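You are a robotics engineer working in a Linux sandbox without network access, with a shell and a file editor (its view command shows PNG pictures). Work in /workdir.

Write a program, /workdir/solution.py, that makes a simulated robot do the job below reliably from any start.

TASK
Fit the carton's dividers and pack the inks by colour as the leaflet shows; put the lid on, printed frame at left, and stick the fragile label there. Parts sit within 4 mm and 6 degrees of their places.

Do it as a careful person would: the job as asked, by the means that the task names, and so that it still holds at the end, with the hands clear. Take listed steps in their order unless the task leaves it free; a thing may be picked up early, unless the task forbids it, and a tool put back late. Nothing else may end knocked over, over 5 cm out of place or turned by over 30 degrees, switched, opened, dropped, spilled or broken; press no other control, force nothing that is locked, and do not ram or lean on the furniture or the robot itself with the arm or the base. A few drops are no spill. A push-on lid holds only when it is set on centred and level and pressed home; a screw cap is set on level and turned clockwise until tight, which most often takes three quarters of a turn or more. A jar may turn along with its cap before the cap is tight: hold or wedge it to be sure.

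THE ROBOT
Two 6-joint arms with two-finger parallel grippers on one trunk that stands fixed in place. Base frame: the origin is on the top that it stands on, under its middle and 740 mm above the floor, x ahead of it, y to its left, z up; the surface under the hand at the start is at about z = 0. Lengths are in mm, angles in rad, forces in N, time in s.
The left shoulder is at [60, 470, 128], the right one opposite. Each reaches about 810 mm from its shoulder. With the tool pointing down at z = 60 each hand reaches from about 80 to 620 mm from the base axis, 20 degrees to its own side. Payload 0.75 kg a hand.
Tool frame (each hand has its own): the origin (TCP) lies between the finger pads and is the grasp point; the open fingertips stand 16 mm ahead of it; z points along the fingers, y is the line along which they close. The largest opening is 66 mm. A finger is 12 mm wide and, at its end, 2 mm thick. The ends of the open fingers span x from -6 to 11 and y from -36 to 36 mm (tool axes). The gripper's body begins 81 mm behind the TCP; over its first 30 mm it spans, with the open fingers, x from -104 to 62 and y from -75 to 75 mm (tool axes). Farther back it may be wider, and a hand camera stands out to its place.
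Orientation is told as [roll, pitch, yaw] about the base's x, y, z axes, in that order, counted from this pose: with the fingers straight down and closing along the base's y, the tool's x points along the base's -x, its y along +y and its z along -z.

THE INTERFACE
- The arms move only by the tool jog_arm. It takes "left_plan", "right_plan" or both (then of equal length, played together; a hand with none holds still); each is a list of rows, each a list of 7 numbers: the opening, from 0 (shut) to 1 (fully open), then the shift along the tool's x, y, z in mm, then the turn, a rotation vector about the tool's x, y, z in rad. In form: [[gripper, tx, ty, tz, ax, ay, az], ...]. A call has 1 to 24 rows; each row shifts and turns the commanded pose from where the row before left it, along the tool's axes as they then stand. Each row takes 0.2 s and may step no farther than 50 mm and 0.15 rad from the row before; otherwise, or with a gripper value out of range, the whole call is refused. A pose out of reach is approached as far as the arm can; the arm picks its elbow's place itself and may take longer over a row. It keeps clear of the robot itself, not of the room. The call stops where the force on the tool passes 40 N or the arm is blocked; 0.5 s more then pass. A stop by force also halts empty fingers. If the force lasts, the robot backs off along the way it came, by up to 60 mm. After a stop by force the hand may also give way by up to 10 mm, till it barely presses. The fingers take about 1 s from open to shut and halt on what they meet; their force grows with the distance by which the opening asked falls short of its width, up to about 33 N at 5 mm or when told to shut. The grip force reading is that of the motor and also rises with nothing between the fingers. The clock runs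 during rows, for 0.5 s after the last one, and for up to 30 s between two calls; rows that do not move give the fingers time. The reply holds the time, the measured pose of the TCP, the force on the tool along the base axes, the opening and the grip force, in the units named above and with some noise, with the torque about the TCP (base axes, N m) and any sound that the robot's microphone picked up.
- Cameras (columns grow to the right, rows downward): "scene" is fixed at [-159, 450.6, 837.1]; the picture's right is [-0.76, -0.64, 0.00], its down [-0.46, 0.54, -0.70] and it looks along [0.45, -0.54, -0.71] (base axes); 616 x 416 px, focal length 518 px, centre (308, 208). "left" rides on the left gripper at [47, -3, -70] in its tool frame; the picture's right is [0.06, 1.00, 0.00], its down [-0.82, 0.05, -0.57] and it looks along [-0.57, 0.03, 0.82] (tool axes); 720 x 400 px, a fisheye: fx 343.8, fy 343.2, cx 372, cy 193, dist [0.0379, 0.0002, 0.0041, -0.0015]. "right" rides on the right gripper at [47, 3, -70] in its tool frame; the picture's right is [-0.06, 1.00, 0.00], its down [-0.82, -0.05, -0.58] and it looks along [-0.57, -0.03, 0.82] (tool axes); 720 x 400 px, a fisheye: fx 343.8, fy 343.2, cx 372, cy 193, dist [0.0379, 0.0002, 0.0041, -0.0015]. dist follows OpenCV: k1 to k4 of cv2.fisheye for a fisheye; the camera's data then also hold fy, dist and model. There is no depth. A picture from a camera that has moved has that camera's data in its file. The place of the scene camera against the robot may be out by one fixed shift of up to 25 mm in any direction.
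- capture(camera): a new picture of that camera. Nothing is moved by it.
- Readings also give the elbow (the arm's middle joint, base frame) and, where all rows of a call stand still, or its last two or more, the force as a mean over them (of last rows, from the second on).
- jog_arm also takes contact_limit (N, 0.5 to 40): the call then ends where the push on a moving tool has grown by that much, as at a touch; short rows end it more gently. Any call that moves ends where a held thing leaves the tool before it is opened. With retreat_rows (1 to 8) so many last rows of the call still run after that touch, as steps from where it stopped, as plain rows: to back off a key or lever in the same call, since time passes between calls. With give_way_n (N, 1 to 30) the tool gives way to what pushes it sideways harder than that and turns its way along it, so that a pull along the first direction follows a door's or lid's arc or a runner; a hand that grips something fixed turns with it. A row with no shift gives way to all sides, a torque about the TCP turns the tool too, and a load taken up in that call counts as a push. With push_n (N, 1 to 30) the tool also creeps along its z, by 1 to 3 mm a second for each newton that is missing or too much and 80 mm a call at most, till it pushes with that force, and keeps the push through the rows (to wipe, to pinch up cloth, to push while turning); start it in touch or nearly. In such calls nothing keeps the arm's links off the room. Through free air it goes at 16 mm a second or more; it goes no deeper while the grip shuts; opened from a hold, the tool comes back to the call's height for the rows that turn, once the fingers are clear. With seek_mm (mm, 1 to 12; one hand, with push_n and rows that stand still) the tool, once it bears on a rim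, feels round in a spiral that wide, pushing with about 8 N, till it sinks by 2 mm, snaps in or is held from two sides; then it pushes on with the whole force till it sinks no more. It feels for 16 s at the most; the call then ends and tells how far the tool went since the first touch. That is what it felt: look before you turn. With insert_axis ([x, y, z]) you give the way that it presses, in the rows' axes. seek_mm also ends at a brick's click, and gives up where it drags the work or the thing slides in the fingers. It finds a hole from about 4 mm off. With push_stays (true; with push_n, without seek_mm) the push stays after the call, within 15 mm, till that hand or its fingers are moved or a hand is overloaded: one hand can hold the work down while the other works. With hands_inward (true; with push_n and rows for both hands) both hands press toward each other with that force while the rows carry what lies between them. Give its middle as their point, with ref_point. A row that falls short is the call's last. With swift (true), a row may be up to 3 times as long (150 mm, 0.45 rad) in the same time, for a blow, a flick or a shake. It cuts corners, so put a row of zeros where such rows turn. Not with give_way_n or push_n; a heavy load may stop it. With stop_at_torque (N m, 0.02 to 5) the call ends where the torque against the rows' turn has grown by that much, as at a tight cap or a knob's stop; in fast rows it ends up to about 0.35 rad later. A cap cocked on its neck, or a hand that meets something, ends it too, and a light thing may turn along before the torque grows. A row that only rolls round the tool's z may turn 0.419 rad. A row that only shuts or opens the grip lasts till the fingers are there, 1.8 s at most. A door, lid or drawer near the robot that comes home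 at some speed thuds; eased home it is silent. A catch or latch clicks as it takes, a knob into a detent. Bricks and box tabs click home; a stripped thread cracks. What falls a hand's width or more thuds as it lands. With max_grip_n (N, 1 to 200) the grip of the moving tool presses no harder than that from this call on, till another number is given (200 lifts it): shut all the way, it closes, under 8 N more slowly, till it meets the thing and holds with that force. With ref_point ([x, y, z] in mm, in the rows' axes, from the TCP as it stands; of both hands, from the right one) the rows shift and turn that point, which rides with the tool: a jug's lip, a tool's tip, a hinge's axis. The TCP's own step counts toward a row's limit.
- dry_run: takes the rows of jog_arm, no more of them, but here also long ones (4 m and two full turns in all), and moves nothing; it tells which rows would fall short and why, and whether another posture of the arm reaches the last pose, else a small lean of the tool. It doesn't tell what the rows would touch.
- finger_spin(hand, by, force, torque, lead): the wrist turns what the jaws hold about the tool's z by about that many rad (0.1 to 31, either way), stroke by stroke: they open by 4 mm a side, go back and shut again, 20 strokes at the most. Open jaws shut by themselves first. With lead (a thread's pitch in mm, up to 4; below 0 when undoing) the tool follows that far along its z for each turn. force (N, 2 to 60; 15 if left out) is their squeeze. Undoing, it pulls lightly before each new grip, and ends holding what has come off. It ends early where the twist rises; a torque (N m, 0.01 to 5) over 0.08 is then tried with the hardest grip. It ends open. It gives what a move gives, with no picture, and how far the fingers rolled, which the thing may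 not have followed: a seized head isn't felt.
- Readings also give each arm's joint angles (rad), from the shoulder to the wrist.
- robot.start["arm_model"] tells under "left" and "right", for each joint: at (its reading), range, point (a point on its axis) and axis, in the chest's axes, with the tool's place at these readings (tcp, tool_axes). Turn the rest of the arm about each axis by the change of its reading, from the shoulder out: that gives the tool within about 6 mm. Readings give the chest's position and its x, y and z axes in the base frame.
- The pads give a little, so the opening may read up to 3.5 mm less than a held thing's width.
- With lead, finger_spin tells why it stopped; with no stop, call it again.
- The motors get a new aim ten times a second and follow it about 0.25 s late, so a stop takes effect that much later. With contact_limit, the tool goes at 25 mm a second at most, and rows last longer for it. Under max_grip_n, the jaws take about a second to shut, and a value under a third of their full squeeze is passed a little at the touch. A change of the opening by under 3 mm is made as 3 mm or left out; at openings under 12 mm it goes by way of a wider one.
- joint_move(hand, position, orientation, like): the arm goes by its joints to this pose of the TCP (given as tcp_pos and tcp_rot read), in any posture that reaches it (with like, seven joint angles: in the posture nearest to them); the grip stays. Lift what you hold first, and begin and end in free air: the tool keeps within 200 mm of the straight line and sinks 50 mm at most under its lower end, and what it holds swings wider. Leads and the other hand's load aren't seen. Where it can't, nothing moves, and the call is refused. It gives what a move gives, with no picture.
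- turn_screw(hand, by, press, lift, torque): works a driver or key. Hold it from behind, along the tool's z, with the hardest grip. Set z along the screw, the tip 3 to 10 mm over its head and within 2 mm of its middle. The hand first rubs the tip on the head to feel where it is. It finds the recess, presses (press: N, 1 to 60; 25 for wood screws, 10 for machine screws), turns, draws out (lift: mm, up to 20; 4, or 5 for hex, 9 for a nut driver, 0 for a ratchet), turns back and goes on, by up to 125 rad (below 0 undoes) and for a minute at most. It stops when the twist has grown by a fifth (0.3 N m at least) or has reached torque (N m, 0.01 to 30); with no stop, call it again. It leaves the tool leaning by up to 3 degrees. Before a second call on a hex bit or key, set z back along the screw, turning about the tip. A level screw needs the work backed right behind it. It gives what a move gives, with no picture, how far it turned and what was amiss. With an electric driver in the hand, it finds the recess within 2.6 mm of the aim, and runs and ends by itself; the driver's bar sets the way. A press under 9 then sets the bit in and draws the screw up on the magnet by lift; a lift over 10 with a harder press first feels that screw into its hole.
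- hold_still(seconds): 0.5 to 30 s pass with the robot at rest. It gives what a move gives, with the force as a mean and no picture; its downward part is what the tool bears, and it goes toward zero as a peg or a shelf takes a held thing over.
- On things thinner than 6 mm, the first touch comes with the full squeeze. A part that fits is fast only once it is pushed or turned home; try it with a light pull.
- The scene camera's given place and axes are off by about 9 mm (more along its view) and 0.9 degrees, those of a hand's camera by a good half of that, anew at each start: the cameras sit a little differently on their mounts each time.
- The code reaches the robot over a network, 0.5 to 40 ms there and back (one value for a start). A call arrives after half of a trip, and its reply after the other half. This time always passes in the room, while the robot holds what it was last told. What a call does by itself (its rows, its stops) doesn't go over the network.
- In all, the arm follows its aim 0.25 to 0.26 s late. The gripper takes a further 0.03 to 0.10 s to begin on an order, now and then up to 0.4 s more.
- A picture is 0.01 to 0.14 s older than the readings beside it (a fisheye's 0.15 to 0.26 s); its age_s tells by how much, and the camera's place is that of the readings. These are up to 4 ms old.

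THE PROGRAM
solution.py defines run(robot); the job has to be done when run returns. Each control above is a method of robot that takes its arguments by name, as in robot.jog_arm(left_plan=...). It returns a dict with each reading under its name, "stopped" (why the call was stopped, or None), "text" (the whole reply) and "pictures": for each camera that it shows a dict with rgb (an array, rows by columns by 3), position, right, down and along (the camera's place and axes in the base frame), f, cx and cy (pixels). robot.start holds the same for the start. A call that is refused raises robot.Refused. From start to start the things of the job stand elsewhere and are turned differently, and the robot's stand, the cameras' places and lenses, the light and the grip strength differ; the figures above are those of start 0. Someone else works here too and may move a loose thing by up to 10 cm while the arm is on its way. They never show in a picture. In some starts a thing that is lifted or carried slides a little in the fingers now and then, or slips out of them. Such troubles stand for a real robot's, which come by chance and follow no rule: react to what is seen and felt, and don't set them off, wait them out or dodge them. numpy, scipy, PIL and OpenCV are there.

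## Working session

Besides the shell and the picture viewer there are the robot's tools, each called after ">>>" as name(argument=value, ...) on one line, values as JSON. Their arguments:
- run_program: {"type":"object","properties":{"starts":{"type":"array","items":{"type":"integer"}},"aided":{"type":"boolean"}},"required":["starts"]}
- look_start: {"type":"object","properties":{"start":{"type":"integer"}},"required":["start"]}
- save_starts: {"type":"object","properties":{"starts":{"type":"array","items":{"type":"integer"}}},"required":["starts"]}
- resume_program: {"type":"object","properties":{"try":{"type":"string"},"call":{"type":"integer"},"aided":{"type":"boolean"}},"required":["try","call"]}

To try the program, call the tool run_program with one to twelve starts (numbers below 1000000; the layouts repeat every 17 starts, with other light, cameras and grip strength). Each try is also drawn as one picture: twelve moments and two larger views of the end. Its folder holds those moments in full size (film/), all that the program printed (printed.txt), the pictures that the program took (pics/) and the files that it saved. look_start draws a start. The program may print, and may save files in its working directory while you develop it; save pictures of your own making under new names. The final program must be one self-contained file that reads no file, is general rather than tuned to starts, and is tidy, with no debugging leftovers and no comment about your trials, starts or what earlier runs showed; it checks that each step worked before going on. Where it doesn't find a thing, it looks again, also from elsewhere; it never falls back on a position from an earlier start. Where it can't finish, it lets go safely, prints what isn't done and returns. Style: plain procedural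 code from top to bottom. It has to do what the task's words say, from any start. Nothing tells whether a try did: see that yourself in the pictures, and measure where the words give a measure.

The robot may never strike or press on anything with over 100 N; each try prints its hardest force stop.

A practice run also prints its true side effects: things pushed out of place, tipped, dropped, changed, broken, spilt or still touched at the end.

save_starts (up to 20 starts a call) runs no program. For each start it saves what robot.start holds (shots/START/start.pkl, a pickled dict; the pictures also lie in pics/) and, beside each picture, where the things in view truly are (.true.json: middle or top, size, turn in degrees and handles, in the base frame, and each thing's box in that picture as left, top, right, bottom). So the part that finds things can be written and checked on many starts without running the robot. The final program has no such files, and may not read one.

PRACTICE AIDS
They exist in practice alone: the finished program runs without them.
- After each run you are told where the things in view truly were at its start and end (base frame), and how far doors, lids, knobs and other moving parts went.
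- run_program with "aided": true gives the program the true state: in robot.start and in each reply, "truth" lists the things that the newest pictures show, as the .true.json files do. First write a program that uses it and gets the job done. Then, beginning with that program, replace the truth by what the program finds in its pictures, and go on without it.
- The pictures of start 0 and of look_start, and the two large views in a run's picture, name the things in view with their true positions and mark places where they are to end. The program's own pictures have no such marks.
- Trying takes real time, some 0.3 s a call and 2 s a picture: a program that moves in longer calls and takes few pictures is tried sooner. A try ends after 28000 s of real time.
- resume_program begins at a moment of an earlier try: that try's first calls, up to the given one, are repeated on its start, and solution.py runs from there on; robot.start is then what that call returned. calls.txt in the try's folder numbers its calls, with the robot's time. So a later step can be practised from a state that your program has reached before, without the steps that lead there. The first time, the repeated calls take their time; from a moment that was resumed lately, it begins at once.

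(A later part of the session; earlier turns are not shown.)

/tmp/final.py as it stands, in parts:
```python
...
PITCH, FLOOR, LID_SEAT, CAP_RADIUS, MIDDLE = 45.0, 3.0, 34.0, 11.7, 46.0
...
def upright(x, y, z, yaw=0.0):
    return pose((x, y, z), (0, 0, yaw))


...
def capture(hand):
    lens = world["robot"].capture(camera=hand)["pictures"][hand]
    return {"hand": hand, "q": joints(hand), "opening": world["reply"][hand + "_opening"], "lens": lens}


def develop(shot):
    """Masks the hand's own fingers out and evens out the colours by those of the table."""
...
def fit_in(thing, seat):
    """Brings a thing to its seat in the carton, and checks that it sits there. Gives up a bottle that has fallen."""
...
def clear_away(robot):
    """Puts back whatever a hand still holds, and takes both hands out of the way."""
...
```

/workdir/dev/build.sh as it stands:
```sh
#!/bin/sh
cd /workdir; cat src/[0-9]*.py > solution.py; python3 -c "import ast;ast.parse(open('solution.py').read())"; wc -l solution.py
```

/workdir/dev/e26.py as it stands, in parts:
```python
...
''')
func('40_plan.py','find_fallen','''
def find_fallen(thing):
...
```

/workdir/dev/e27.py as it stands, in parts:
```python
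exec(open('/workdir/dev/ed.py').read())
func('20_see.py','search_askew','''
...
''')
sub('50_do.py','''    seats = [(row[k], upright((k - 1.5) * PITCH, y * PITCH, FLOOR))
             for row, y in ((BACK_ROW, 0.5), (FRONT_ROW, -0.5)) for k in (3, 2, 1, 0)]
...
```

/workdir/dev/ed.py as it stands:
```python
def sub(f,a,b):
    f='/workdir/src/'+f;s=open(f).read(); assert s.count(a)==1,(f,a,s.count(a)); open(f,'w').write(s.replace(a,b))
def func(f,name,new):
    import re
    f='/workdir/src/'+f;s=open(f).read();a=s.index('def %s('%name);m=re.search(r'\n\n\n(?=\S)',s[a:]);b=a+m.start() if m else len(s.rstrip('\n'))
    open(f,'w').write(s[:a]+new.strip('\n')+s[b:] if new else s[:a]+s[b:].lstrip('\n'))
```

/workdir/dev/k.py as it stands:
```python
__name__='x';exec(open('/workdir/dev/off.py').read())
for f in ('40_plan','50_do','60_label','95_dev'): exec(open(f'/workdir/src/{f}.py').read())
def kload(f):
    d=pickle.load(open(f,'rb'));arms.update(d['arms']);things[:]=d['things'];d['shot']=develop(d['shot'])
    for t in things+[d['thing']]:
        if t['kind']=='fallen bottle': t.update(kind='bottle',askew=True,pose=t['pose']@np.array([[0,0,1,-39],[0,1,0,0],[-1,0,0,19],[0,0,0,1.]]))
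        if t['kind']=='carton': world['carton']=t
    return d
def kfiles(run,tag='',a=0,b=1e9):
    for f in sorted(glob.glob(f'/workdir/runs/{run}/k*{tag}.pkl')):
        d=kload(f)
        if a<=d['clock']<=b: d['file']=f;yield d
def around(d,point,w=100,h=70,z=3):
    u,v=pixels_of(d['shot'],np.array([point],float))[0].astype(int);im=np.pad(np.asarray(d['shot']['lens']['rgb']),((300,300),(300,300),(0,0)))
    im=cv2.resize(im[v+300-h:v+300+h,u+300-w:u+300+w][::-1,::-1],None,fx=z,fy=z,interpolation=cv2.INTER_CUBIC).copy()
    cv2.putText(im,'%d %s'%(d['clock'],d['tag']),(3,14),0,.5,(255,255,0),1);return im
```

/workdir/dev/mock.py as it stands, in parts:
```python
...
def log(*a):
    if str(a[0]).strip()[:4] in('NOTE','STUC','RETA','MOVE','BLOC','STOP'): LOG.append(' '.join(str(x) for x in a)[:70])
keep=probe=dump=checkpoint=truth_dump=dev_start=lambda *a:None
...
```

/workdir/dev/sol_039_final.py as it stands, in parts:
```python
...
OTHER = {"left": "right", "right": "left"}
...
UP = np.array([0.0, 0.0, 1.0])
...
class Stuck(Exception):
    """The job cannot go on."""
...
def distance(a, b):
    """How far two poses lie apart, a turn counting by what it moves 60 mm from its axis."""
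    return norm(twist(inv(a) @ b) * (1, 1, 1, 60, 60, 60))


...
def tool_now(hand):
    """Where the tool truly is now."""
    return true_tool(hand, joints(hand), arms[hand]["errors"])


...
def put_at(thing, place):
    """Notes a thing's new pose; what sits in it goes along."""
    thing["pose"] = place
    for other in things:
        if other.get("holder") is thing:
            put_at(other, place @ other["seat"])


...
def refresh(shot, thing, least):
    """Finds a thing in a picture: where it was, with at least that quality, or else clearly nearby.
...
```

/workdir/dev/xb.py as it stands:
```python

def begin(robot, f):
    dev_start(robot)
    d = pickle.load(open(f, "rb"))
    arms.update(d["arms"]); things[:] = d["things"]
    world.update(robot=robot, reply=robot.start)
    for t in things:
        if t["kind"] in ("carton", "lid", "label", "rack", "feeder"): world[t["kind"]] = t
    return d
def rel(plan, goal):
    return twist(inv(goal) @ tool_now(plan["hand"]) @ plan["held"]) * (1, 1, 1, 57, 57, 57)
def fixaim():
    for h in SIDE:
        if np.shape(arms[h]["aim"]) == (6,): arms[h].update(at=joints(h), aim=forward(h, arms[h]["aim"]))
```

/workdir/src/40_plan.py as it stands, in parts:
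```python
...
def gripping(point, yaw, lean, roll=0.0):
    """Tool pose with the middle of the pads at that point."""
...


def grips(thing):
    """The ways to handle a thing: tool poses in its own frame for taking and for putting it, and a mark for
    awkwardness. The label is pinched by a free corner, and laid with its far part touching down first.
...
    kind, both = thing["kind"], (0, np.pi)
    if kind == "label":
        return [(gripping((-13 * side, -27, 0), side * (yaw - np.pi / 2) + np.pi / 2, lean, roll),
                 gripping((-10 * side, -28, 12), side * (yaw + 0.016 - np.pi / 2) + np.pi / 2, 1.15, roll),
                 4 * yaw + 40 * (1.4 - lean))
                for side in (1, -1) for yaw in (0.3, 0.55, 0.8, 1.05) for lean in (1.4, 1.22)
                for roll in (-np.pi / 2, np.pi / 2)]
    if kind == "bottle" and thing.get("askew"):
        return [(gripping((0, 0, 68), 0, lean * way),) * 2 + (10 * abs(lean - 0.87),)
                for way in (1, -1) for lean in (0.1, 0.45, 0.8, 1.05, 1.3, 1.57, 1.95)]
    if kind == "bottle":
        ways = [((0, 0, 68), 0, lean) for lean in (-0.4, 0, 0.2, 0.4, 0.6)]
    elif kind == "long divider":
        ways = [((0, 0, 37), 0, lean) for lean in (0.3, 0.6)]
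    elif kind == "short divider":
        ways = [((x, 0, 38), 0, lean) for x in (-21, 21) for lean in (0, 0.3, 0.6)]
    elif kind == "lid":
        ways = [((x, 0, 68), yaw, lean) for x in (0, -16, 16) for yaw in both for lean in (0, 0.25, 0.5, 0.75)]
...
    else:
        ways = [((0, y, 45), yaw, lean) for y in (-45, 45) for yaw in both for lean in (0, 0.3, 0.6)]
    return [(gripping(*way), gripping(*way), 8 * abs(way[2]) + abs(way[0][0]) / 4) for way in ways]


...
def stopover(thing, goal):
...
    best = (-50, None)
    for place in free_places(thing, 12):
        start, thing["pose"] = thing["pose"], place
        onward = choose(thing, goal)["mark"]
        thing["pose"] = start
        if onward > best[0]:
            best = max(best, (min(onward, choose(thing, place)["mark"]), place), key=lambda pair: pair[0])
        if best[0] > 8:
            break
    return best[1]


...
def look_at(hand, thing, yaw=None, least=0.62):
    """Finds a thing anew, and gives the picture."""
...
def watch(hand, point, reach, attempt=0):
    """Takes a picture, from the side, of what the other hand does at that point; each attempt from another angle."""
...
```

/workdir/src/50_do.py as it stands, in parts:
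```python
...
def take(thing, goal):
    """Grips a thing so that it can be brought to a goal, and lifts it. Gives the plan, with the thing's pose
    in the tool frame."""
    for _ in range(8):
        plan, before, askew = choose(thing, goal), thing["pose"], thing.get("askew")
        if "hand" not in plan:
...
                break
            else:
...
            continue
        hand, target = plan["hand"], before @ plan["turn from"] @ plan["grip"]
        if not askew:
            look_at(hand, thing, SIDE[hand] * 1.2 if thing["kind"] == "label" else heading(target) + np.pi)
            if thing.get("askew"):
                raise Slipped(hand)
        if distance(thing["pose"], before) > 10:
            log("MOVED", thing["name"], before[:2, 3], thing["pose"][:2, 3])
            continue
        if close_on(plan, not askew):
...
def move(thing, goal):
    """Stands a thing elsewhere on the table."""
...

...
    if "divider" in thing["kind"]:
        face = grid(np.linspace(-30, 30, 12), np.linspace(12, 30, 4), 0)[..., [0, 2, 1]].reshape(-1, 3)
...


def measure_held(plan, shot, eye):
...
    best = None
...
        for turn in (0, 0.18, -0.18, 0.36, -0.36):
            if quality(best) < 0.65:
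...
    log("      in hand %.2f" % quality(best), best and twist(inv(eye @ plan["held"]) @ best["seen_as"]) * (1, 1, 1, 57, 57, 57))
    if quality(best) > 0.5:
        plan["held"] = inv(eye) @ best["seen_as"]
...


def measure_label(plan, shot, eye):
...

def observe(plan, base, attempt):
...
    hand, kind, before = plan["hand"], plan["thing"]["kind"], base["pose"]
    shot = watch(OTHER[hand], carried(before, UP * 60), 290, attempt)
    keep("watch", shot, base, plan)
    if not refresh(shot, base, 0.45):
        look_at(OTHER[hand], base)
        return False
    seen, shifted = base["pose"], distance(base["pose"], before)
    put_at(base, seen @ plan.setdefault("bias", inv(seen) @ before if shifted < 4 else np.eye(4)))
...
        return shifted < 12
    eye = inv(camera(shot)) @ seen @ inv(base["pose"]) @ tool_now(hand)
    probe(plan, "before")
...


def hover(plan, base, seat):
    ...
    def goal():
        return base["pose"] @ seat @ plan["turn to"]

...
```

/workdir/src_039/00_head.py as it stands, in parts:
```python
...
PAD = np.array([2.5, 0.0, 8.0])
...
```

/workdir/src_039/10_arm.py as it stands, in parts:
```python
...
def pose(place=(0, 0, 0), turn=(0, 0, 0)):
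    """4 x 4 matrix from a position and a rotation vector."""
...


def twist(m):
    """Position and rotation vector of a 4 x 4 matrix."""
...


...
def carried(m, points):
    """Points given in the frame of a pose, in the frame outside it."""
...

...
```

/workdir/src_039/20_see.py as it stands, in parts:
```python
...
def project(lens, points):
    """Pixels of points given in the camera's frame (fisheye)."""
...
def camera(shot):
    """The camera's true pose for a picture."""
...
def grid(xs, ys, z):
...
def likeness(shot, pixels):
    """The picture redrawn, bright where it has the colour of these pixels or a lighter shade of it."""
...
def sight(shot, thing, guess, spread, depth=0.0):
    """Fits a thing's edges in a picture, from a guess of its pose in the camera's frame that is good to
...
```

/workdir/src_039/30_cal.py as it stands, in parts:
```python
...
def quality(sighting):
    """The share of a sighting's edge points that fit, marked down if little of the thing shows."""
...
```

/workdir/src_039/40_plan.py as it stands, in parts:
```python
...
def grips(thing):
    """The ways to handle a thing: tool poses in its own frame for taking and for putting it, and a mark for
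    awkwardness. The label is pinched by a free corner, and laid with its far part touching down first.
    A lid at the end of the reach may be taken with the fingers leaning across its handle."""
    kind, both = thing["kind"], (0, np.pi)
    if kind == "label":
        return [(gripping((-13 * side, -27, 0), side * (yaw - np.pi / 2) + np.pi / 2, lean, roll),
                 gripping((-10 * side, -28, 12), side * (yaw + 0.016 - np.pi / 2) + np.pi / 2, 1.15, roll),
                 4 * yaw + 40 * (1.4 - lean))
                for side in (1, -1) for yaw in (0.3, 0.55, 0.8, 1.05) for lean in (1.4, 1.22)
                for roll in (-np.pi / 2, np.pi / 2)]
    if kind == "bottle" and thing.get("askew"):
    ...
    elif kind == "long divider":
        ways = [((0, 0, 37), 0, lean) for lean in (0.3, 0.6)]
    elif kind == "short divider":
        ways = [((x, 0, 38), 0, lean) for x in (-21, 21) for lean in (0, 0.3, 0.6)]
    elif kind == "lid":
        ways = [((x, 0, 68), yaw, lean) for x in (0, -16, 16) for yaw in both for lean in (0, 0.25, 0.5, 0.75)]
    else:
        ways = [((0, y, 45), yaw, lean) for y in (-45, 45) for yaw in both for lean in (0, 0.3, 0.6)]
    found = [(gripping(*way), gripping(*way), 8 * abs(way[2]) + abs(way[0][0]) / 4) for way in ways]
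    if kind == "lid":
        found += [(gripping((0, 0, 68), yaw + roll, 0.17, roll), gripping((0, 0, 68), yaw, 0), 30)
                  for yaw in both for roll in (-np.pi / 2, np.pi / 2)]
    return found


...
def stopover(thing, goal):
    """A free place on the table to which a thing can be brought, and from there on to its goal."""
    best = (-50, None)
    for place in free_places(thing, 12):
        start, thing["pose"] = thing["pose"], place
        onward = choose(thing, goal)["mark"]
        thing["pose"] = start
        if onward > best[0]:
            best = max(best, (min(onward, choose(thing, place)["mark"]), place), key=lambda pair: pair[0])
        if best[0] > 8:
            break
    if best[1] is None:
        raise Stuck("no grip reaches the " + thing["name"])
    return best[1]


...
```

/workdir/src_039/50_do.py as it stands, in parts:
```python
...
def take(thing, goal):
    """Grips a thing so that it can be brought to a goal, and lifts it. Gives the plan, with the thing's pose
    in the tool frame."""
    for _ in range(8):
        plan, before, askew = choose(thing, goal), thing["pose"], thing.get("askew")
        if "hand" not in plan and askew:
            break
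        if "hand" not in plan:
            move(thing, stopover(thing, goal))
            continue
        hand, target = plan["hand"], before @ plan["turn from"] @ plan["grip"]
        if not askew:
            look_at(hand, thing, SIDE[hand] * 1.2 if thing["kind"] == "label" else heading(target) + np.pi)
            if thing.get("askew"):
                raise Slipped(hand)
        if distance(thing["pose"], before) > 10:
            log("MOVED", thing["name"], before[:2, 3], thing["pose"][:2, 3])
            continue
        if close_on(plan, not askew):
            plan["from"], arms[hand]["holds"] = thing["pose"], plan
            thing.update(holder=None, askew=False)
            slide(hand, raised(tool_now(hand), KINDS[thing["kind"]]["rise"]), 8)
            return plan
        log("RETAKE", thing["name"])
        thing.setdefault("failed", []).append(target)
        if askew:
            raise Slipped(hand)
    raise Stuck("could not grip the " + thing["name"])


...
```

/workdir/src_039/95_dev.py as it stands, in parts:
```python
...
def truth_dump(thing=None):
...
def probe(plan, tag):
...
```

```bash
cd /workdir && cat > dev/w23.py <<'E'
exec(open('/workdir/dev/k.py').read())
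import sys,time
def trial(plan,shot,eye,depths,turns):
    best=None;out=[]
    for depth in depths:
        for turn in turns:
            thing=plan['thing'];s=shot
            held=pose(PAD,(0,turn,0))@pose(-PAD)@plan['held']@pose((0,0,depth))
            if 'divider' in thing['kind']:
                face = grid(np.linspace(-30, 30, 12), np.linspace(12, 30, 4), 0)[..., [0, 2, 1]].reshape(-1, 3)
                s = likeness(shot, project(shot["lens"], carried(eye @ held, face)))
                thing = {**thing, "gripped at": inv(held)[0, 3]}
            g=sight(s,thing,eye@held,(3,1,5,.01,.08,.01))
            out.append((depth,turn,round(quality(g),2),g and (twist(inv(eye@plan['held'])@g['seen_as'])*(1,1,1,57,57,57)).round(1)))
    return out
for f in ('k011_watch','k007_watch'):
    d=kload(f'/workdir/runs/040_start87/{f}.pkl')
    eye=inv(camera(d['shot']))@d['tool']
    t=time.time()
    for o in trial(d['plan'],d['shot'],eye,(0,14,28),(0,.18,-.18,.36,-.36)): print(f,*o)
    print(time.time()-t)
E
python3 dev/w23.py
```

```text
k011_watch 0 0 0.42 [-5.4 -1.  -6.4  0.2 11.2 -0.1]
k011_watch 0 0.18 0.41 [-8.1 -0.1 -6.4  0.  11.7 -0.1]
k011_watch 0 -0.18 0.26 [ 2.9 -0.5  4.5  0.1 -0.3  0.1]
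k011_watch 0 0.36 0.44 [-16.1  -0.2  -4.8   0.4  12.2   0.3]
k011_watch 0 -0.36 0.28 [ 10.8  -0.7  -4.3   0.1 -26.4   0.1]
k011_watch 14 0 0.24 [ 0.2  0.4 19.7 -0.  -4.7 -0.4]
k011_watch 14 0.18 0.2 [-1.6  0.7 19.3 -0.1 -4.6 -0.4]
k011_watch 14 -0.18 0.23 [ 5.3  0.2 20.5 -0.  -3.8  0.3]
k011_watch 14 0.36 0.27 [-17.3  -1.1 -15.    0.   26.5  -0.4]
k011_watch 14 -0.36 0.28 [ 19.8   0.7  -0.5  -0.2 -19.5   0.1]
k011_watch 28 0 0.28 [ 4.8  0.6 20.8 -0.1 -3.6  0.3]
k011_watch 28 0.18 0.26 [ 1.3  1.  20.4 -0.1 -3.8 -0.1]
k011_watch 28 -0.18 0.55 [  5.7   0.8  29.3  -0.1 -17.2  -0.2]
k011_watch 28 0.36 0.24 [-3.2  0.4 22.3 -0.1 -1.5 -0.2]
k011_watch 28 -0.36 0.57 [  6.    0.6  29.3  -0.  -17.2  -0.2]
0.8359274864196777
k007_watch 0 0 0.83 [ 2.1  0.   1.1 -0.1 -0.2  0.1]
k007_watch 0 0.18 0.79 [ 0.6  0.9  0.6 -0.1  0.   0.4]
k007_watch 0 -0.18 0.81 [ 3.1 -0.6  1.3 -0.  -0.3  0. ]
k007_watch 0 0.36 0.35 [-14.3   0.4 -16.8  -0.1  17.7  -0.2]
k007_watch 0 -0.36 0.18 [  9.1  -1.   -7.3   0.1 -27.7   0.1]
k007_watch 14 0 0.74 [ 2.4 -0.   0.7 -0.1 -0.5  0.2]
k007_watch 14 0.18 0.74 [ 1.2  0.7  0.3 -0.  -0.4  0.4]
k007_watch 14 -0.18 0.74 [ 3.5 -0.8  1.   0.  -0.6 -0. ]
k007_watch 14 0.36 0.27 [-1.4  1.   6.2 -0.   6.1  0.4]
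k007_watch 14 -0.36 0.45 [ 6.3 -1.3 -1.7  0.2 -3.7 -0.1]
k007_watch 28 0 0.38 [ 1.7  0.2 46.6  0.  -0.3  0.1]
k007_watch 28 0.18 0.38 [-0.5 -0.3 46.9  0.  -0.2 -0. ]
k007_watch 28 -0.18 0.38 [-1.3  0.1 47.   0.  -0.3 -0. ]
k007_watch 28 0.36 0.15 [ 1.2  0.5 39.  -0.1 45.1 -0.5]
k007_watch 28 -0.36 0.18 [ -1.2  -0.8  23.    0.1 -21.1  -0.1]
0.8095302581787109
```

```bash
cd /workdir && diff -r src src_039 && cmp solution.py dev/sol_039_final.py && cat > /tmp/e1.py <<'E'
exec(open('/workdir/dev/ed.py').read())
func('50_do.py','measure_held','''
def sight_held(shot, thing, eye, held):
    """A sighting of a thing that has about that pose in the tool frame. A divider is told by its own shade."""
    if "divider" in thing["kind"]:
        face = grid(np.linspace(-30, 30, 12), np.linspace(12, 30, 4), 0)[..., [0, 2, 1]].reshape(-1, 3)
        shot = likeness(shot, project(shot["lens"], carried(eye @ held, face)))
        thing = {**thing, "gripped at": inv(held)[0, 3]}
    return sight(shot, thing, eye @ held, (3, 1, 5, 0.01, 0.08, 0.01))


def measure_held(plan, shot, eye):
    """Finds how a divider or the lid sits in the fingers: a knock may have turned it, and a divider that leant on
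    a rim has been gripped too deep. Eye is the tool's pose in the camera's frame. Tells whether it was found."""
    best = None
    for depth in (0, 25) if "divider" in plan["thing"]["kind"] else (0,):
        for turn in (0, 0.18, -0.18, 0.36, -0.36):
            if quality(best) < 0.65:
                held = pose(PAD, (0, turn, 0)) @ pose(-PAD) @ plan["held"] @ pose(depth * UP)
                best = max(best, sight_held(shot, plan["thing"], eye, held), key=quality)
    log("      in hand %.2f" % quality(best), best and twist(inv(eye @ plan["held"]) @ best["seen_as"]) * (1, 1, 1, 57, 57, 57))
    if quality(best) > 0.5:
        plan["held"] = inv(eye) @ best["seen_as"]
    return quality(best) > 0.5
''')
func('50_do.py','observe','''
def observe(plan, base, attempt):
    """Lets the free hand look at the held thing over its base, and notes where the two truly are. Tells whether the
    base is still about where it was. A divider has to be seen as well, since its tilt hardly shows once it is in."""
    hand, kind, before = plan["hand"], plan["thing"]["kind"], base["pose"]
    shot = watch(OTHER[hand], carried(before, UP * 60), 290, attempt)
    keep("watch", shot, base, plan)
    if not refresh(shot, base, 0.45):
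        look_at(OTHER[hand], base)
        return False
    seen, shifted = base["pose"], distance(base["pose"], before)
    put_at(base, seen @ plan.setdefault("bias", inv(seen) @ before if shifted < 4 else np.eye(4)))
    if shifted >= 12 or kind == "bottle":
        return shifted < 12
    eye = inv(camera(shot)) @ seen @ inv(base["pose"]) @ tool_now(hand)
    probe(plan, "before")
    return (measure_label if kind == "label" else measure_held)(plan, shot, eye) or "divider" not in kind
''')
sub('40_plan.py','''        ways = [((x, 0, 68), yaw, lean) for x in (0, -16, 16) for yaw in both for lean in (0, 0.25, 0.5, 0.75)]
''','''        ways = [((x, 0, 68), yaw, lean) for x in (0, -16, 16) for yaw in both for lean in (0, 0.25, 0.5, 0.75)]
        ways += [((0, 0, 68), yaw + roll, 0.17, roll) for yaw in both for roll in (-np.pi / 2, np.pi / 2)
                 if thing.get("hard to reach")]
''')
sub('40_plan.py','''    found = [(gripping(*way), gripping(*way), 8 * abs(way[2]) + abs(way[0][0]) / 4) for way in ways]
    if kind == "lid":
        found += [(gripping((0, 0, 68), yaw + roll, 0.17, roll), gripping((0, 0, 68), yaw, 0), 30)
                  for yaw in both for roll in (-np.pi / 2, np.pi / 2)]
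    return found
''','''    return [(gripping(*way), gripping(*way), 8 * abs(way[2]) + abs(way[0][0]) / 4) for way in ways]
''')
sub('40_plan.py','''A lid at the end of the reach may be taken with the fingers leaning across its handle.''','''A lid that no other grip reaches is taken with the fingers leaning across its handle.''')
sub('40_plan.py','''    """A free place on the table to which a thing can be brought, and from there on to its goal."""''','''    """A free place on the table to which a thing can be brought, and from there on to its goal; None if none will do."""''')
sub('40_plan.py','''    if best[1] is None:
        raise Stuck("no grip reaches the " + thing["name"])
    return best[1]''','''    return best[1]''')
sub('50_do.py','''        if "hand" not in plan and askew:
            break
        if "hand" not in plan:
            move(thing, stopover(thing, goal))
            continue
''','''        if "hand" not in plan:
            place = None if askew else stopover(thing, goal)
            if place is not None:
                move(thing, place)
            elif askew or thing.get("hard to reach"):
                break
            else:
                thing["hard to reach"] = True
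            continue
''')
E
python3 /tmp/e1.py && diff -r src_039 src | head -150; cat dev/mock.py | head -80; cat dev/v2.py
```

```text
diff -r src_039/40_plan.py src/40_plan.py
28c28
<     A lid at the end of the reach may be taken with the fingers leaning across its handle."""
---
>     A lid that no other grip reaches is taken with the fingers leaning across its handle."""
46a47,48
>         ways += [((0, 0, 68), yaw + roll, 0.17, roll) for yaw in both for roll in (-np.pi / 2, np.pi / 2)
>                  if thing.get("hard to reach")]
49,53c51
<     found = [(gripping(*way), gripping(*way), 8 * abs(way[2]) + abs(way[0][0]) / 4) for way in ways]
<     if kind == "lid":
<         found += [(gripping((0, 0, 68), yaw + roll, 0.17, roll), gripping((0, 0, 68), yaw, 0), 30)
<                   for yaw in both for roll in (-np.pi / 2, np.pi / 2)]
<     return found
---
>     return [(gripping(*way), gripping(*way), 8 * abs(way[2]) + abs(way[0][0]) / 4) for way in ways]
139c137
<     """A free place on the table to which a thing can be brought, and from there on to its goal."""
---
>     """A free place on the table to which a thing can be brought, and from there on to its goal; None if none will do."""
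149,150d146
<     if best[1] is None:
<         raise Stuck("no grip reaches the " + thing["name"])
diff -r src_039/50_do.py src/50_do.py
44,45d43
<         if "hand" not in plan and askew:
<             break
47c45,51
<             move(thing, stopover(thing, goal))
---
>             place = None if askew else stopover(thing, goal)
>             if place is not None:
>                 move(thing, place)
>             elif askew or thing.get("hard to reach"):
>                 break
>             else:
>                 thing["hard to reach"] = True
166,169c170,171
< def measure_held(plan, shot, eye):
<     """Finds how a divider or the lid sits in the fingers, where a knock may have turned it. Eye is the tool's pose
<     in the camera's frame."""
<     thing, best = plan["thing"], None
---
> def sight_held(shot, thing, eye, held):
>     """A sighting of a thing that has about that pose in the tool frame. A divider is told by its own shade."""
172,177c174,187
<         shot = likeness(shot, project(shot["lens"], carried(eye @ plan["held"], face)))
<         thing = {**thing, "gripped at": inv(plan["held"])[0, 3]}
<     for turn in (0, 0.18, -0.18, 0.36, -0.36):
<         if quality(best) < 0.65:
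<             guess = eye @ pose(PAD, (0, turn, 0)) @ pose(-PAD) @ plan["held"]
<             best = max(best, sight(shot, thing, guess, (3, 1, 5, 0.01, 0.08, 0.01)), key=quality)
---
>         shot = likeness(shot, project(shot["lens"], carried(eye @ held, face)))
>         thing = {**thing, "gripped at": inv(held)[0, 3]}
>     return sight(shot, thing, eye @ held, (3, 1, 5, 0.01, 0.08, 0.01))
> 
> 
> def measure_held(plan, shot, eye):
>     """Finds how a divider or the lid sits in the fingers: a knock may have turned it, and a divider that leant on
>     a rim has been gripped too deep. Eye is the tool's pose in the camera's frame. Tells whether it was found."""
>     best = None
>     for depth in (0, 25) if "divider" in plan["thing"]["kind"] else (0,):
>         for turn in (0, 0.18, -0.18, 0.36, -0.36):
>             if quality(best) < 0.65:
>                 held = pose(PAD, (0, turn, 0)) @ pose(-PAD) @ plan["held"] @ pose(depth * UP)
>                 best = max(best, sight_held(shot, plan["thing"], eye, held), key=quality)
180a191
>     return quality(best) > 0.5
197,198c208,209
<     """Lets the free hand look at the held thing over its base, and notes where the two truly are.
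<     Tells whether the base is still about where it was."""
---
>     """Lets the free hand look at the held thing over its base, and notes where the two truly are. Tells whether the
>     base is still about where it was. A divider has to be seen as well, since its tilt hardly shows once it is in."""
207,211c218,222
<     if shifted < 12 and kind != "bottle":
<         eye = inv(camera(shot)) @ seen @ inv(base["pose"]) @ tool_now(hand)
<         probe(plan, "before")
<         (measure_label if kind == "label" else measure_held)(plan, shot, eye)
<     return shifted < 12
---
>     if shifted >= 12 or kind == "bottle":
>         return shifted < 12
>     eye = inv(camera(shot)) @ seen @ inv(base["pose"]) @ tool_now(hand)
>     probe(plan, "before")
>     return (measure_label if kind == "label" else measure_held)(plan, shot, eye) or "divider" not in kind
"""Kinematic mock: runs the real program logic with perfect vision, reports near misses of hands / held things."""
import sys
ARG=sys.argv[1:]
__name__='x';exec(open('/workdir/dev/u6.py').read());exec(open('/workdir/src/90_run.py').read())
LOG=[]
def log(*a):
    if str(a[0]).strip()[:4] in('NOTE','STUC','RETA','MOVE','BLOC','STOP'): LOG.append(' '.join(str(x) for x in a)[:70])
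keep=probe=dump=checkpoint=truth_dump=dev_start=lambda *a:None
class Mock:
    class Refused(Exception): pass
    def __init__(s):
        s.q={h:np.array([0,-.05,1.45,0,1.77,0]) for h in SIDE};s.aim={h:forward(h,s.q[h]) for h in SIDE};s.op={h:66. for h in SIDE};s.t=0;s.near={}
        s.start=s.reply()
    def reply(s):
        r=dict(stopped=None,text='',clock=s.t)
        for h,side in SIDE.items():
            T=forward(h,s.q[h])@pointing((0,0,0),0)
            r.update({h+'_tcp_pos':T[:3,3],h+'_tcp_rot':Rotation.from_matrix(T[:3,:3]).as_euler('xyz'),h+'_opening':s.op[h],h+'_joint angles':np.insert(s.q[h]*[side,1,1,side,1,side],2,0)})
        return r
    def note(s,k,v):
        if v<s.near.get(k,(99,))[0]: s.near[k]=(v,s.t,[f.name for f in __import__('traceback').extract_stack() if f.name in('look_at','watch','close_on','bring','lower','park','let_go','stick_label','rub_down','take')][-1:])
    def check(s,h):
        T=forward(h,s.q[h]);p=arms[h]['holds'];c,r=hand_balls(T,s.op[h])
        for o in things:
            if o['kind'] not in KINDS or (p and o is p['thing']) or o is world.get('busy'): continue
            s.note(h[0]+' hand/'+o.get('name',o['kind'])[:12],np.min(gaps(c,[o])-r))
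            if p and o['kind'] in('bottle','feeder','trunk','lid') and 'holder' not in o or p and o['kind']=='feeder' and p['thing']['kind']!='label':
                s.note(p['thing']['kind']+'/'+o['kind'],room_for(p['thing'],T@p['held'],[o]) if p['thing']['kind']!='bottle' else gaps(carried(T@p['held'],np.c_[19*np.cos(np.arange(8)*.785),19*np.sin(np.arange(8)*.785),np.zeros(8)]),[o]).min()-.01)
        s.note('hands',hand_gap(T,forward(OTHER[h],s.q[OTHER[h]]),30))
        s.note('leaflet',np.min(600+.4*c[:,2]-c[:,0]-r+np.maximum(c[:,2]-r-260,0)*9))
    def jog_arm(s,left_plan=None,right_plan=None,**o):
        h,rows=('left',left_plan) if left_plan else('right',right_plan)
        assert 1<=len(rows)<=24
        for row in rows:
            assert norm(row[1:4])<=50 and norm(row[4:])<=.15 and 0<=row[0]<=1,row
            s.aim[h]=s.aim[h]@pose(row[1:4],row[4:]);q=inverse(h,s.aim[h],s.q[h]);s.t+=.2
            if np.any(q<JOINT_LOW-.2)|np.any(q>JOINT_HIGH+.13) or distance(forward(h,q),s.aim[h])>3: LOG.append('LIMIT %s %s'%(h,q.round(1)));s.aim[h]=forward(h,s.q[h]);break
            s.q[h]=q-lead(h,q,arms[h]['way']);p=arms[h]['holds']
            s.op[h]=row[0]*66 if row[0] else KINDS[p['thing']['kind']]['width'] if p else KINDS[world['busy']['kind']]['width'] if o else s.op[h] if s.op[h]<24 else 0
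            s.check(h)
        s.t+=.5
        return s.reply()
    def joint_move(s,hand,position,orientation,like):
        side=SIDE[hand];s.q[hand]=np.array(like)[[0,1,3,4,5,6]]*[side,1,1,side,1,side];s.aim[hand]=forward(hand,s.q[hand]+lead(hand,s.q[hand],np.sign(s.q[hand]-arms[hand]['at'])));return s.reply()
def capture(hand): return dict(hand=hand,q=joints(hand))
develop=lambda s:s
refresh=lambda *a:True
def is_still_there(hand,thing):
    world['busy']=thing
    if thing['kind']=='label': watch(OTHER[hand],thing['pose'][:3,3],220)
    return True
measure_held=measure_label=lambda *a:None
def is_seated(hand,thing,base,within=4,degrees=6): look_at(hand,base);return True
def trial(s,stir=None):
    layout(s);LOG.clear()
    for t in things:
        if t['kind']=='carton': t['seen by']='left'
    L=[t for t in things if 'divider' in t['kind']];things[:]=[t for t in things if 'divider' not in t['kind']]+sorted(L,key=lambda t:-t['pose'][0,3])
    if stir: stir()
    global survey
    survey=lambda:world.update(dbg=0) or world['carton'].update(print=0) or world['lid'].update(print=0)
    m=Mock();run(m)
    print(s,'%.0fs'%m.t,LOG[:6],' '.join('[%s %.0f@%.0f %s]'%(k,v[0],v[1],''.join(v[2])) for k,v in m.near.items() if v[0]<(0 if 'hand/' in k else 6) and not any(x in k for x in('hand/short','hand/long','hand/shallow','hand/fragile','hand/rack'))))
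if ARG and ARG[0]!='lib':
    for s in ARG: trial(int(s))
"""Kinematic mock on random layouts: v2.py first last"""
import sys
A=list(map(int,sys.argv[1:]));sys.argv=['x','lib']
exec(open('/workdir/dev/mock.py').read())
def layout(s):
    R=np.random.default_rng(s);U=R.uniform
    things[:]=[dict(kind='trunk',pose=np.eye(4))];world.clear()
    m=np.array([(300,35),(300,35),(300,-15),(300,-65),(300,-115),(250,35),(250,-15),(250,-65)][R.integers(8)])
    world['mat']=dict(kind='mat',pose=upright(*m,0,np.pi/2))
    L=upright(m[0]+72,m[1]+250,6,-np.pi/2)
    world['rack']=dict(kind='rack',pose=L);things.append(world['rack'])
    for _,y,l,_ in KINDS['rack']['plan']:
        k='long divider' if l>100 else 'short divider';things.append(dict(kind=k,name=k,colour='card',pose=L@upright(0,y,0)))
    P=upright(m[0]+U(115,150),m[1]+U(-140,90),75.3,np.radians(np.clip(R.normal(-90,8),-112,-70)))
    world['label']=dict(kind='label',name='fragile label',colour='red',pose=P);things.append(world['label'])
    things.append(dict(kind='feeder',holder=world['label'],seat=upright(0,46,-75)));world['feeder']=things[-1];put_at(world['label'],P)
    def add(k,name,colour,gen,room,extra=[]):
        t=dict(kind=k,name=name,colour=colour)
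        for _ in range(5000):
            t['pose']=gen()
            if room_for(t,t['pose'],things+extra)>room and all(room_for(o,o['pose'],[t])>room*.5 for o in things if o['kind']!='trunk'): break
        things.append(t);world[k]=t
    add('carton','shallow carton','card',lambda:upright(m[0]+U(-30,45),m[1]+U(-80,80),3,U(-np.pi,np.pi)),6)
    add('lid','carton lid','white',lambda:upright(m[0]+U(160,290),m[1]+U(235,360),0,U(-np.pi,np.pi)),17)
    for c in list(INK)*2: add('bottle',c+' ink',c,lambda:upright(U(85,530),m[1]+U(-460,105),0),21,[dict(world['mat']),dict(kind='guard',pose=np.eye(4))] if 0 else [dict(kind='mat',pose=world['mat']['pose'])])
    for h in SIDE: arms[h]=dict(errors=np.zeros(18))
if len(A)==2:
  for s in range(*A):
    try: trial(s)
    except Exception as e: print(s,'CRASH',repr(e))
    sys.stdout.flush()
```

```bash
cd /workdir && cat > /tmp/e2.py <<'E'
exec(open('/workdir/dev/ed.py').read())
sub('40_plan.py','''        ways += [((0, 0, 68), yaw + roll, 0.17, roll) for yaw in both for roll in (-np.pi / 2, np.pi / 2)
                 if thing.get("hard to reach")]
''','')
sub('40_plan.py','''    return [(gripping(*way), gripping(*way), 8 * abs(way[2]) + abs(way[0][0]) / 4) for way in ways]
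''','''    found = [(gripping(*way), gripping(*way), 8 * abs(way[2]) + abs(way[0][0]) / 4) for way in ways]
    if kind == "lid" and thing.get("hard to reach"):
        found += [(gripping((0, 0, 68), yaw + roll, 0.17, roll),) * 2 + (20,)
                  for yaw in both for roll in (-np.pi / 2, np.pi / 2)]
    return found
''')
sub('40_plan.py','''    """A free place on the table to which a thing can be brought, and from there on to its goal; None if none will do."""''','''    """A free place on the table to which a thing can be brought, and from there on to its goal, or None."""''')
E
python3 /tmp/e2.py; sed -i 's/^measure_held=measure_label=lambda \*a:None/measure_held=measure_label=lambda *a:True/' dev/mock.py; nproc; (time python3 dev/mock.py 5 13) 2>&1 | cut -c1-400; python3 dev/z12.py 2>&1 | tail -5
```

```text
2
5 721s [] [l hand/carton lid -4@651 rub_down] [r hand/carton lid -4@610 stick_label]
13 727s [] [l hand/carton lid -4@619 stick_label] [r hand/carton lid -4@648 rub_down]

real	0m39.419s
user	0m38.742s
sys	0m0.193s
NOTE square
NOTE askew red ink bottle 5 fit 3.00 [ 465.31 -528.17   19.  ] tilt 90
NOTE askew blue ink bottle 5 fit 3.00 [ 161.27 -128.75   19.  ] tilt 9
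NOTE askew red ink bottle 5 fit 3.00 [ 465.31 -528.17   19.  ] tilt 90
NOTE askew carton lid 5 fit 3.00 [532.31 140.32  42.26] tilt 17 yaw 15
```

```bash
cd /workdir && sed -n 1,3p runs/040_start87/calls.txt | cut -c1-200; awk '{print}' runs/040_start87/calls.txt | cut -c1-160 | grep -n -E " 1(5[89]|6[0-9])\.[0-9]" | head -20; cat dev/x4.py | head -30
```

```text
1 2.4 s jog_arm
2 4.1 s jog_arm
3 5.6 s jog_arm
81:81 160.0 s jog_arm
82:82 160.0 s capture
83:83 160.1 s capture
84:84 161.3 s jog_arm
85:85 162.4 s jog_arm
86:86 163.4 s jog_arm
87:87 165.6 s jog_arm
88:88 165.6 s capture
89:89 167.0 s jog_arm
90:90 167.1 s capture
91:91 169.8 s jog_arm
92:92 169.8 s capture

def run(robot):
    d = begin(robot, "/workdir/runs/018_start17/k012_watch.pkl"); fixaim(); plan = d["plan"]; hand = plan["hand"]; carton = world["carton"]
    KINDS["short divider"]["way_in"] = [(0, 68, 0), (0, 57, 0)]
    seat = upright(45, 0, 3, np.pi / 2)
    for k in range(10):
        hover(plan, carton, seat)
        G = carton["pose"] @ seat @ plan["turn to"]
        T = lambda z: G @ upright(0, 0, z) @ inv(plan["held"])
        settle(hand, T(62), T(20)); o = [rel(plan, G)[:3]]
        for a, b in ((62, 43), (43, 30), (30, 18), (18, 12)):
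            follow(hand, straight(T(a), T(b), 5), free=False); o.append(rel(plan, G)[:3])
        log("X", *o, rel(plan, G)[3:])
        ease(hand)
        slide(hand, raised(tool_now(hand), 45), 8)
```

```bash
cd /workdir && cat > dev/x14.py <<'E'

def run(robot):
    d = begin(robot, "/workdir/runs/040_start87/k008_look.pkl")
    try:
        long, *shorts = [thing for thing in things if "divider" in thing["kind"]]
        refresh(develop(capture("left")), long, 0.75)
        fit_in(long, upright(0, 0, FLOOR))
        for short, x in zip(shorts, (PITCH, 0, -PITCH)):
            fit_in(short, upright(x, 0, FLOOR, np.pi / 2))
        print("dividers done")
    except Exception as trouble:
        print("Not done", trouble); log("STUCK", repr(trouble), __import__("traceback").format_exc()[-600:])
    clear_away(robot)
    truth_dump()
E
sh dev/build.sh; cat dev/xb.py dev/x14.py >> solution.py
```

```text
1743 solution.py
```

>>> resume_program(try="040_start87", call=88, aided=true)

```text
start 87: the program ran to its end; ended at 342 s after 125 calls; force stops 0; side effects: none; picture: runs/041_start87/film.png
truly, at the start (base frame, mm): shallow carton middle [307.0, -188.0, 31.0], turned -166.0 degrees; long divider middle [372.0, 135.0, 29.0], turned -90.0 degrees; short divider middle [334.0, 135.0, 29.0], turned -90.0 degrees; short divider middle [296.0, 135.0, 29.0], turned -90.0 degrees; short divider middle [258.0, 135.0, 29.0], turned -90.0 degrees; red ink bottle middle [287.0, -421.0, 39.0], turned -151.0 degrees; yellow ink bottle middle [245.0, -500.0, 39.0], turned -158.0 degrees; green ink bottle middle [358.0, -421.0, 39.0], turned -98.0 degrees; blue ink bottle middle [506.0, -436.0, 39.0], turned 61.0 degrees; green ink bottle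 middle [507.0, -238.0, 39.0], turned 24.0 degrees; blue ink bottle middle [324.0, -343.0, 39.0], turned 92.0 degrees; red ink bottle middle [129.0, -315.0, 39.0], turned -104.0 degrees; yellow ink bottle middle [148.0, -130.0, 39.0], turned 62.0 degrees; carton lid middle [586.0, 238.0, 38.0], turned -29.0 degrees; fragile label middle [448.0, -122.0, 75.0], turned -89.0 degrees; foam corner middle [415.0, 463.0, 15.0], turned -90.0 degrees
truly, at the end (base frame, mm): shallow carton middle [276.0, -45.0, 31.0], turned -89.0 degrees; long divider middle [276.0, -46.0, 30.0], turned -89.0 degrees; short divider middle [277.0, -90.0, 30.0], turned -179.0 degrees; short divider middle [275.0, -46.0, 30.0], turned 1.0 degrees; short divider middle [275.0, -1.0, 30.0], turned 2.0 degrees; red ink bottle middle [287.0, -421.0, 39.0], turned -151.0 degrees; yellow ink bottle middle [245.0, -500.0, 39.0], turned -158.0 degrees; green ink bottle middle [358.0, -421.0, 39.0], turned -98.0 degrees; blue ink bottle middle [506.0, -436.0, 39.0], turned 61.0 degrees; green ink bottle middle [507.0, -238.0, 39.0], turned 24.0 degrees; blue ink bottle middle [324.0, -343.0, 39.0], turned 92.0 degrees; red ink bottle middle [129.0, -315.0, 39.0], turned -104.0 degrees; yellow ink bottle middle [148.0, -130.0, 39.0], turned 62.0 degrees; carton lid middle [586.0, 238.0, 38.0], turned -29.0 degrees; fragile label middle [448.0, -122.0, 75.0], turned -89.0 degrees; desk clock middle [295.0, 372.0, 38.0], turned -180.0 degrees
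dividers done
```

```bash
cd /workdir && cut -c1-150 runs/041_start87/log.txt | head -40
```

```text
  166       refresh long divider 0.97 0.97 moved 3.3
  167       refresh long divider 0.78 0.78 moved 0.8
  170       hover long divider ('0.70 0.65', array([1.3, 1.9, 1.1]))
  175 take long divider left mark 18 lean 0.3 2.1 [ 3.1 -1.3  0.8]
  179       refresh carton 0.99 0.99 moved 0.6
  179     before true-est [ 0.   5.2 25.7] yaw 1 tilt 29 | carton [-1.1  4.   0.5]
  179       in hand 0.57 [  5.    0.4  26.3  -0.  -16.8  -0.2]
  179     over true-est [-0.4 -1.6  1.2] yaw 2 tilt 29 | carton [-1.1  4.   0.5]
  183       e0 [ 0.2 -0.3  1.1]
  194    lower end [ 3.2 -1.6] height 0.3
  195       eased [ 3.  -2.1  2. ]
  200       refresh carton 1.00 1.00 moved 5.0
  200       seated 0.78 [-0.  -0.2  0.8 -0.4 -0.1 -0.1] [-0.1  0.1  0.8]
  200     done true-est [ 0.  -1.   0.5] yaw 1 tilt 0 | carton [-1.3  3.7  0.5]
  207       refresh carton 1.00 1.00 moved 0.6
  210       refresh short divider 0.96 0.96 moved 0.9
  212       hover short divider ('0.99 1.00', array([ 1.1, -0.8,  0.2]))
  217 take short divider right mark -9 lean 0.6 2.1 [ 0.  -0.3 -1. ]
  228       refresh carton 1.00 1.00 moved 0.4
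  228     before true-est [-1.1  0.3 -0.3] yaw 1 tilt 1 | carton [-1.2  4.3  0.5]
  228       in hand 0.74 [ 0.1 -0.1  0.2 -0.1 -0.8 -0.1]
  228     over true-est [-0.9  0.3 -0.5] yaw 1 tilt 1 | carton [-1.2  4.3  0.5]
  232       e0 [-0.9 -0.6 -1.1]
  240    lower end [1.8 1.7] height 0.9
  241       eased [2.2 1.8 1.1]
  250       refresh carton 1.00 1.00 moved 0.6
  250       seated 0.80 [-0.   0.9 -0.5  0.2 -1.1 -0.2] [-0.9  0.7 -0.5]
  250     done true-est [0.7 1.  0.5] yaw -0 tilt 0 | carton [-0.6  4.7  0.5]
  260       refresh carton 1.00 1.00 moved 1.2
  263       refresh short divider 1.00 1.00 moved 0.5
  265       hover short divider ('0.88 1.00', array([-0.5,  0.8,  0.2]))
  271 take short divider left mark 6 lean 0.3 2.1 [-0.1  0.3 -0.9]
  281       refresh carton 0.93 0.93 moved 0.4
  281     before true-est [-1.6  0.4  0.1] yaw 1 tilt 0 | carton [-0.6  3.5  0.5]
  281       in hand 0.76 [ 0.6  0.1  0.2  0.1 -0.  -0. ]
  281     over true-est [-2.1  0.4 -0.1] yaw 1 tilt 0 | carton [-0.6  3.5  0.5]
  285       e0 [-0.7 -0.2 -1.7]
  293    lower end [-1.2 -1.3] height 0.6
  293       eased [-1.2 -0.8  0.6]
  299       refresh carton 1.00 1.00 moved 1.6
```

```bash
cd /workdir && python3 dev/final.py | tail -3; for r in 017 018 024 031 032 036 038 040; do echo "== $r: $(ls -d runs/${r}_* | wc -l) starts"; grep -H "SLIPPED" runs/${r}_*/log.txt | sed 's#runs/##; s#/log.txt##' | cut -c1-170; done
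```

```text
unused top: set()
1631 lines; longer than 120: 0 max 120
== 017: 2 starts
== 018: 10 starts
018_start30:  527 SLIPPED green ink
== 024: 12 starts
024_start19:  525 SLIPPED blue ink [ 494.3 -415.   102.5] [ 502.9 -443.4    0. ]
024_start28:  518 SLIPPED green ink [ 497.9 -246.4  100.3] [ 504.5 -262.5    0. ]
024_start32:  525 SLIPPED blue ink [ 438.9 -171.1   97.8] [ 440.6 -170.8    0. ]
== 031: 12 starts
031_start35:  407 SLIPPED blue ink (array([ 186.7, -100.8,  101.2]), array([ 179.4, -108.1,    0. ]))
031_start37:  382 SLIPPED red ink (array([ 277.6, -516.3,  101.5]), array([ 272.4, -519.7,    0. ]))
031_start39:  480 SLIPPED green ink (array([ 169.7, -289.3,   94.4]), array([ 173.9, -288.2,    0. ]))
031_start50:  263 SLIPPED long divider (array([241.4,  39.9, 106.7]), array([322.6, 236.1,   6. ]))
== 032: 12 starts
032_start41:  669 SLIPPED lid (array([255.9,  -9.6, 101. ]), array([476.6, 379.8,   0. ]))
032_start44:  540 SLIPPED green ink (array([ 508.2, -223.4,   95.6]), array([ 516.3, -226.9,    0. ]))
032_start45:  400 SLIPPED red ink (array([291.2,  16.4, 103.4]), array([ 480.8, -178.3,    0. ]))
== 036: 12 starts
036_start78:  445 SLIPPED green ink (array([ 264.6, -158.6,   84.6]), array([ 261.8, -158.3,    0. ]))
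036_start79:  464 SLIPPED green ink (array([ 249.6, -232. ,   94.7]), array([ 248.6, -231.3,    0. ]))
== 038: 12 starts
038_start82:  403 SLIPPED red ink (array([ 235.4, -109.1,  111.2]), array([ 218.7, -154.8,    0. ]))
038_start82:  644 SLIPPED green ink (array([115.1,  94.4,  86.7]), array([115.8,  91.7,   0. ]))
== 040: 4 starts
040_start87:  163 SLIPPED long divider (array([275.4, -45.1,  77.7]), array([375.1, 131.3,   6. ]))
```

```bash
cd /workdir && cp solution.py dev/sol_042_final.py && diff dev/sol_039_final.py solution.py; grep -n -E "log\(|keep\(|probe\(|pickle|open\(|truth|DEV" solution.py
```

```text
979c979
<     A lid at the end of the reach may be taken with the fingers leaning across its handle."""
---
>     A lid that no other grip reaches is taken with the fingers leaning across its handle."""
1001,1002c1001,1002
<     if kind == "lid":
<         found += [(gripping((0, 0, 68), yaw + roll, 0.17, roll), gripping((0, 0, 68), yaw, 0), 30)
---
>     if kind == "lid" and thing.get("hard to reach"):
>         found += [(gripping((0, 0, 68), yaw + roll, 0.17, roll),) * 2 + (20,)
1090c1090
<     """A free place on the table to which a thing can be brought, and from there on to its goal."""
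---
>     """A free place on the table to which a thing can be brought, and from there on to its goal, or None."""
1100,1101d1099
<     if best[1] is None:
<         raise Stuck("no grip reaches the " + thing["name"])
1216,1217d1213
<         if "hand" not in plan and askew:
<             break
1219c1215,1221
<             move(thing, stopover(thing, goal))
---
>             place = None if askew else stopover(thing, goal)
>             if place is not None:
>                 move(thing, place)
>             elif askew or thing.get("hard to reach"):
>                 break
>             else:
>                 thing["hard to reach"] = True
1331,1334c1333,1334
< def measure_held(plan, shot, eye):
<     """Finds how a divider or the lid sits in the fingers, where a knock may have turned it. Eye is the tool's pose
<     in the camera's frame."""
<     thing, best = plan["thing"], None
---
> def sight_held(shot, thing, eye, held):
>     """A sighting of a thing that has about that pose in the tool frame. A divider is told by its own shade."""
1337,1342c1337,1350
<         shot = likeness(shot, project(shot["lens"], carried(eye @ plan["held"], face)))
<         thing = {**thing, "gripped at": inv(plan["held"])[0, 3]}
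<     for turn in (0, 0.18, -0.18, 0.36, -0.36):
<         if quality(best) < 0.65:
<             guess = eye @ pose(PAD, (0, turn, 0)) @ pose(-PAD) @ plan["held"]
<             best = max(best, sight(shot, thing, guess, (3, 1, 5, 0.01, 0.08, 0.01)), key=quality)
---
>         shot = likeness(shot, project(shot["lens"], carried(eye @ held, face)))
>         thing = {**thing, "gripped at": inv(held)[0, 3]}
>     return sight(shot, thing, eye @ held, (3, 1, 5, 0.01, 0.08, 0.01))
> 
> 
> def measure_held(plan, shot, eye):
>     """Finds how a divider or the lid sits in the fingers: a knock may have turned it, and a divider that leant on
>     a rim has been gripped too deep. Eye is the tool's pose in the camera's frame. Tells whether it was found."""
>     best = None
>     for depth in (0, 25) if "divider" in plan["thing"]["kind"] else (0,):
>         for turn in (0, 0.18, -0.18, 0.36, -0.36):
>             if quality(best) < 0.65:
>                 held = pose(PAD, (0, turn, 0)) @ pose(-PAD) @ plan["held"] @ pose(depth * UP)
>                 best = max(best, sight_held(shot, plan["thing"], eye, held), key=quality)
1344a1353
>     return quality(best) > 0.5
1360,1361c1369,1370
<     """Lets the free hand look at the held thing over its base, and notes where the two truly are.
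<     Tells whether the base is still about where it was."""
---
>     """Lets the free hand look at the held thing over its base, and notes where the two truly are. Tells whether the
>     base is still about where it was. A divider has to be seen as well, since its tilt hardly shows once it is in."""
1369,1372c1378,1381
<     if shifted < 12 and kind != "bottle":
<         eye = inv(camera(shot)) @ seen @ inv(base["pose"]) @ tool_now(hand)
<         (measure_label if kind == "label" else measure_held)(plan, shot, eye)
<     return shifted < 12
---
>     if shifted >= 12 or kind == "bottle":
>         return shifted < 12
>     eye = inv(camera(shot)) @ seen @ inv(base["pose"]) @ tool_now(hand)
>     return (measure_label if kind == "label" else measure_held)(plan, shot, eye) or "divider" not in kind
867:    return np.diff(np.percentile(np.log(colours[..., 0] / colours[..., 1]), [25, 90]))[0]
```

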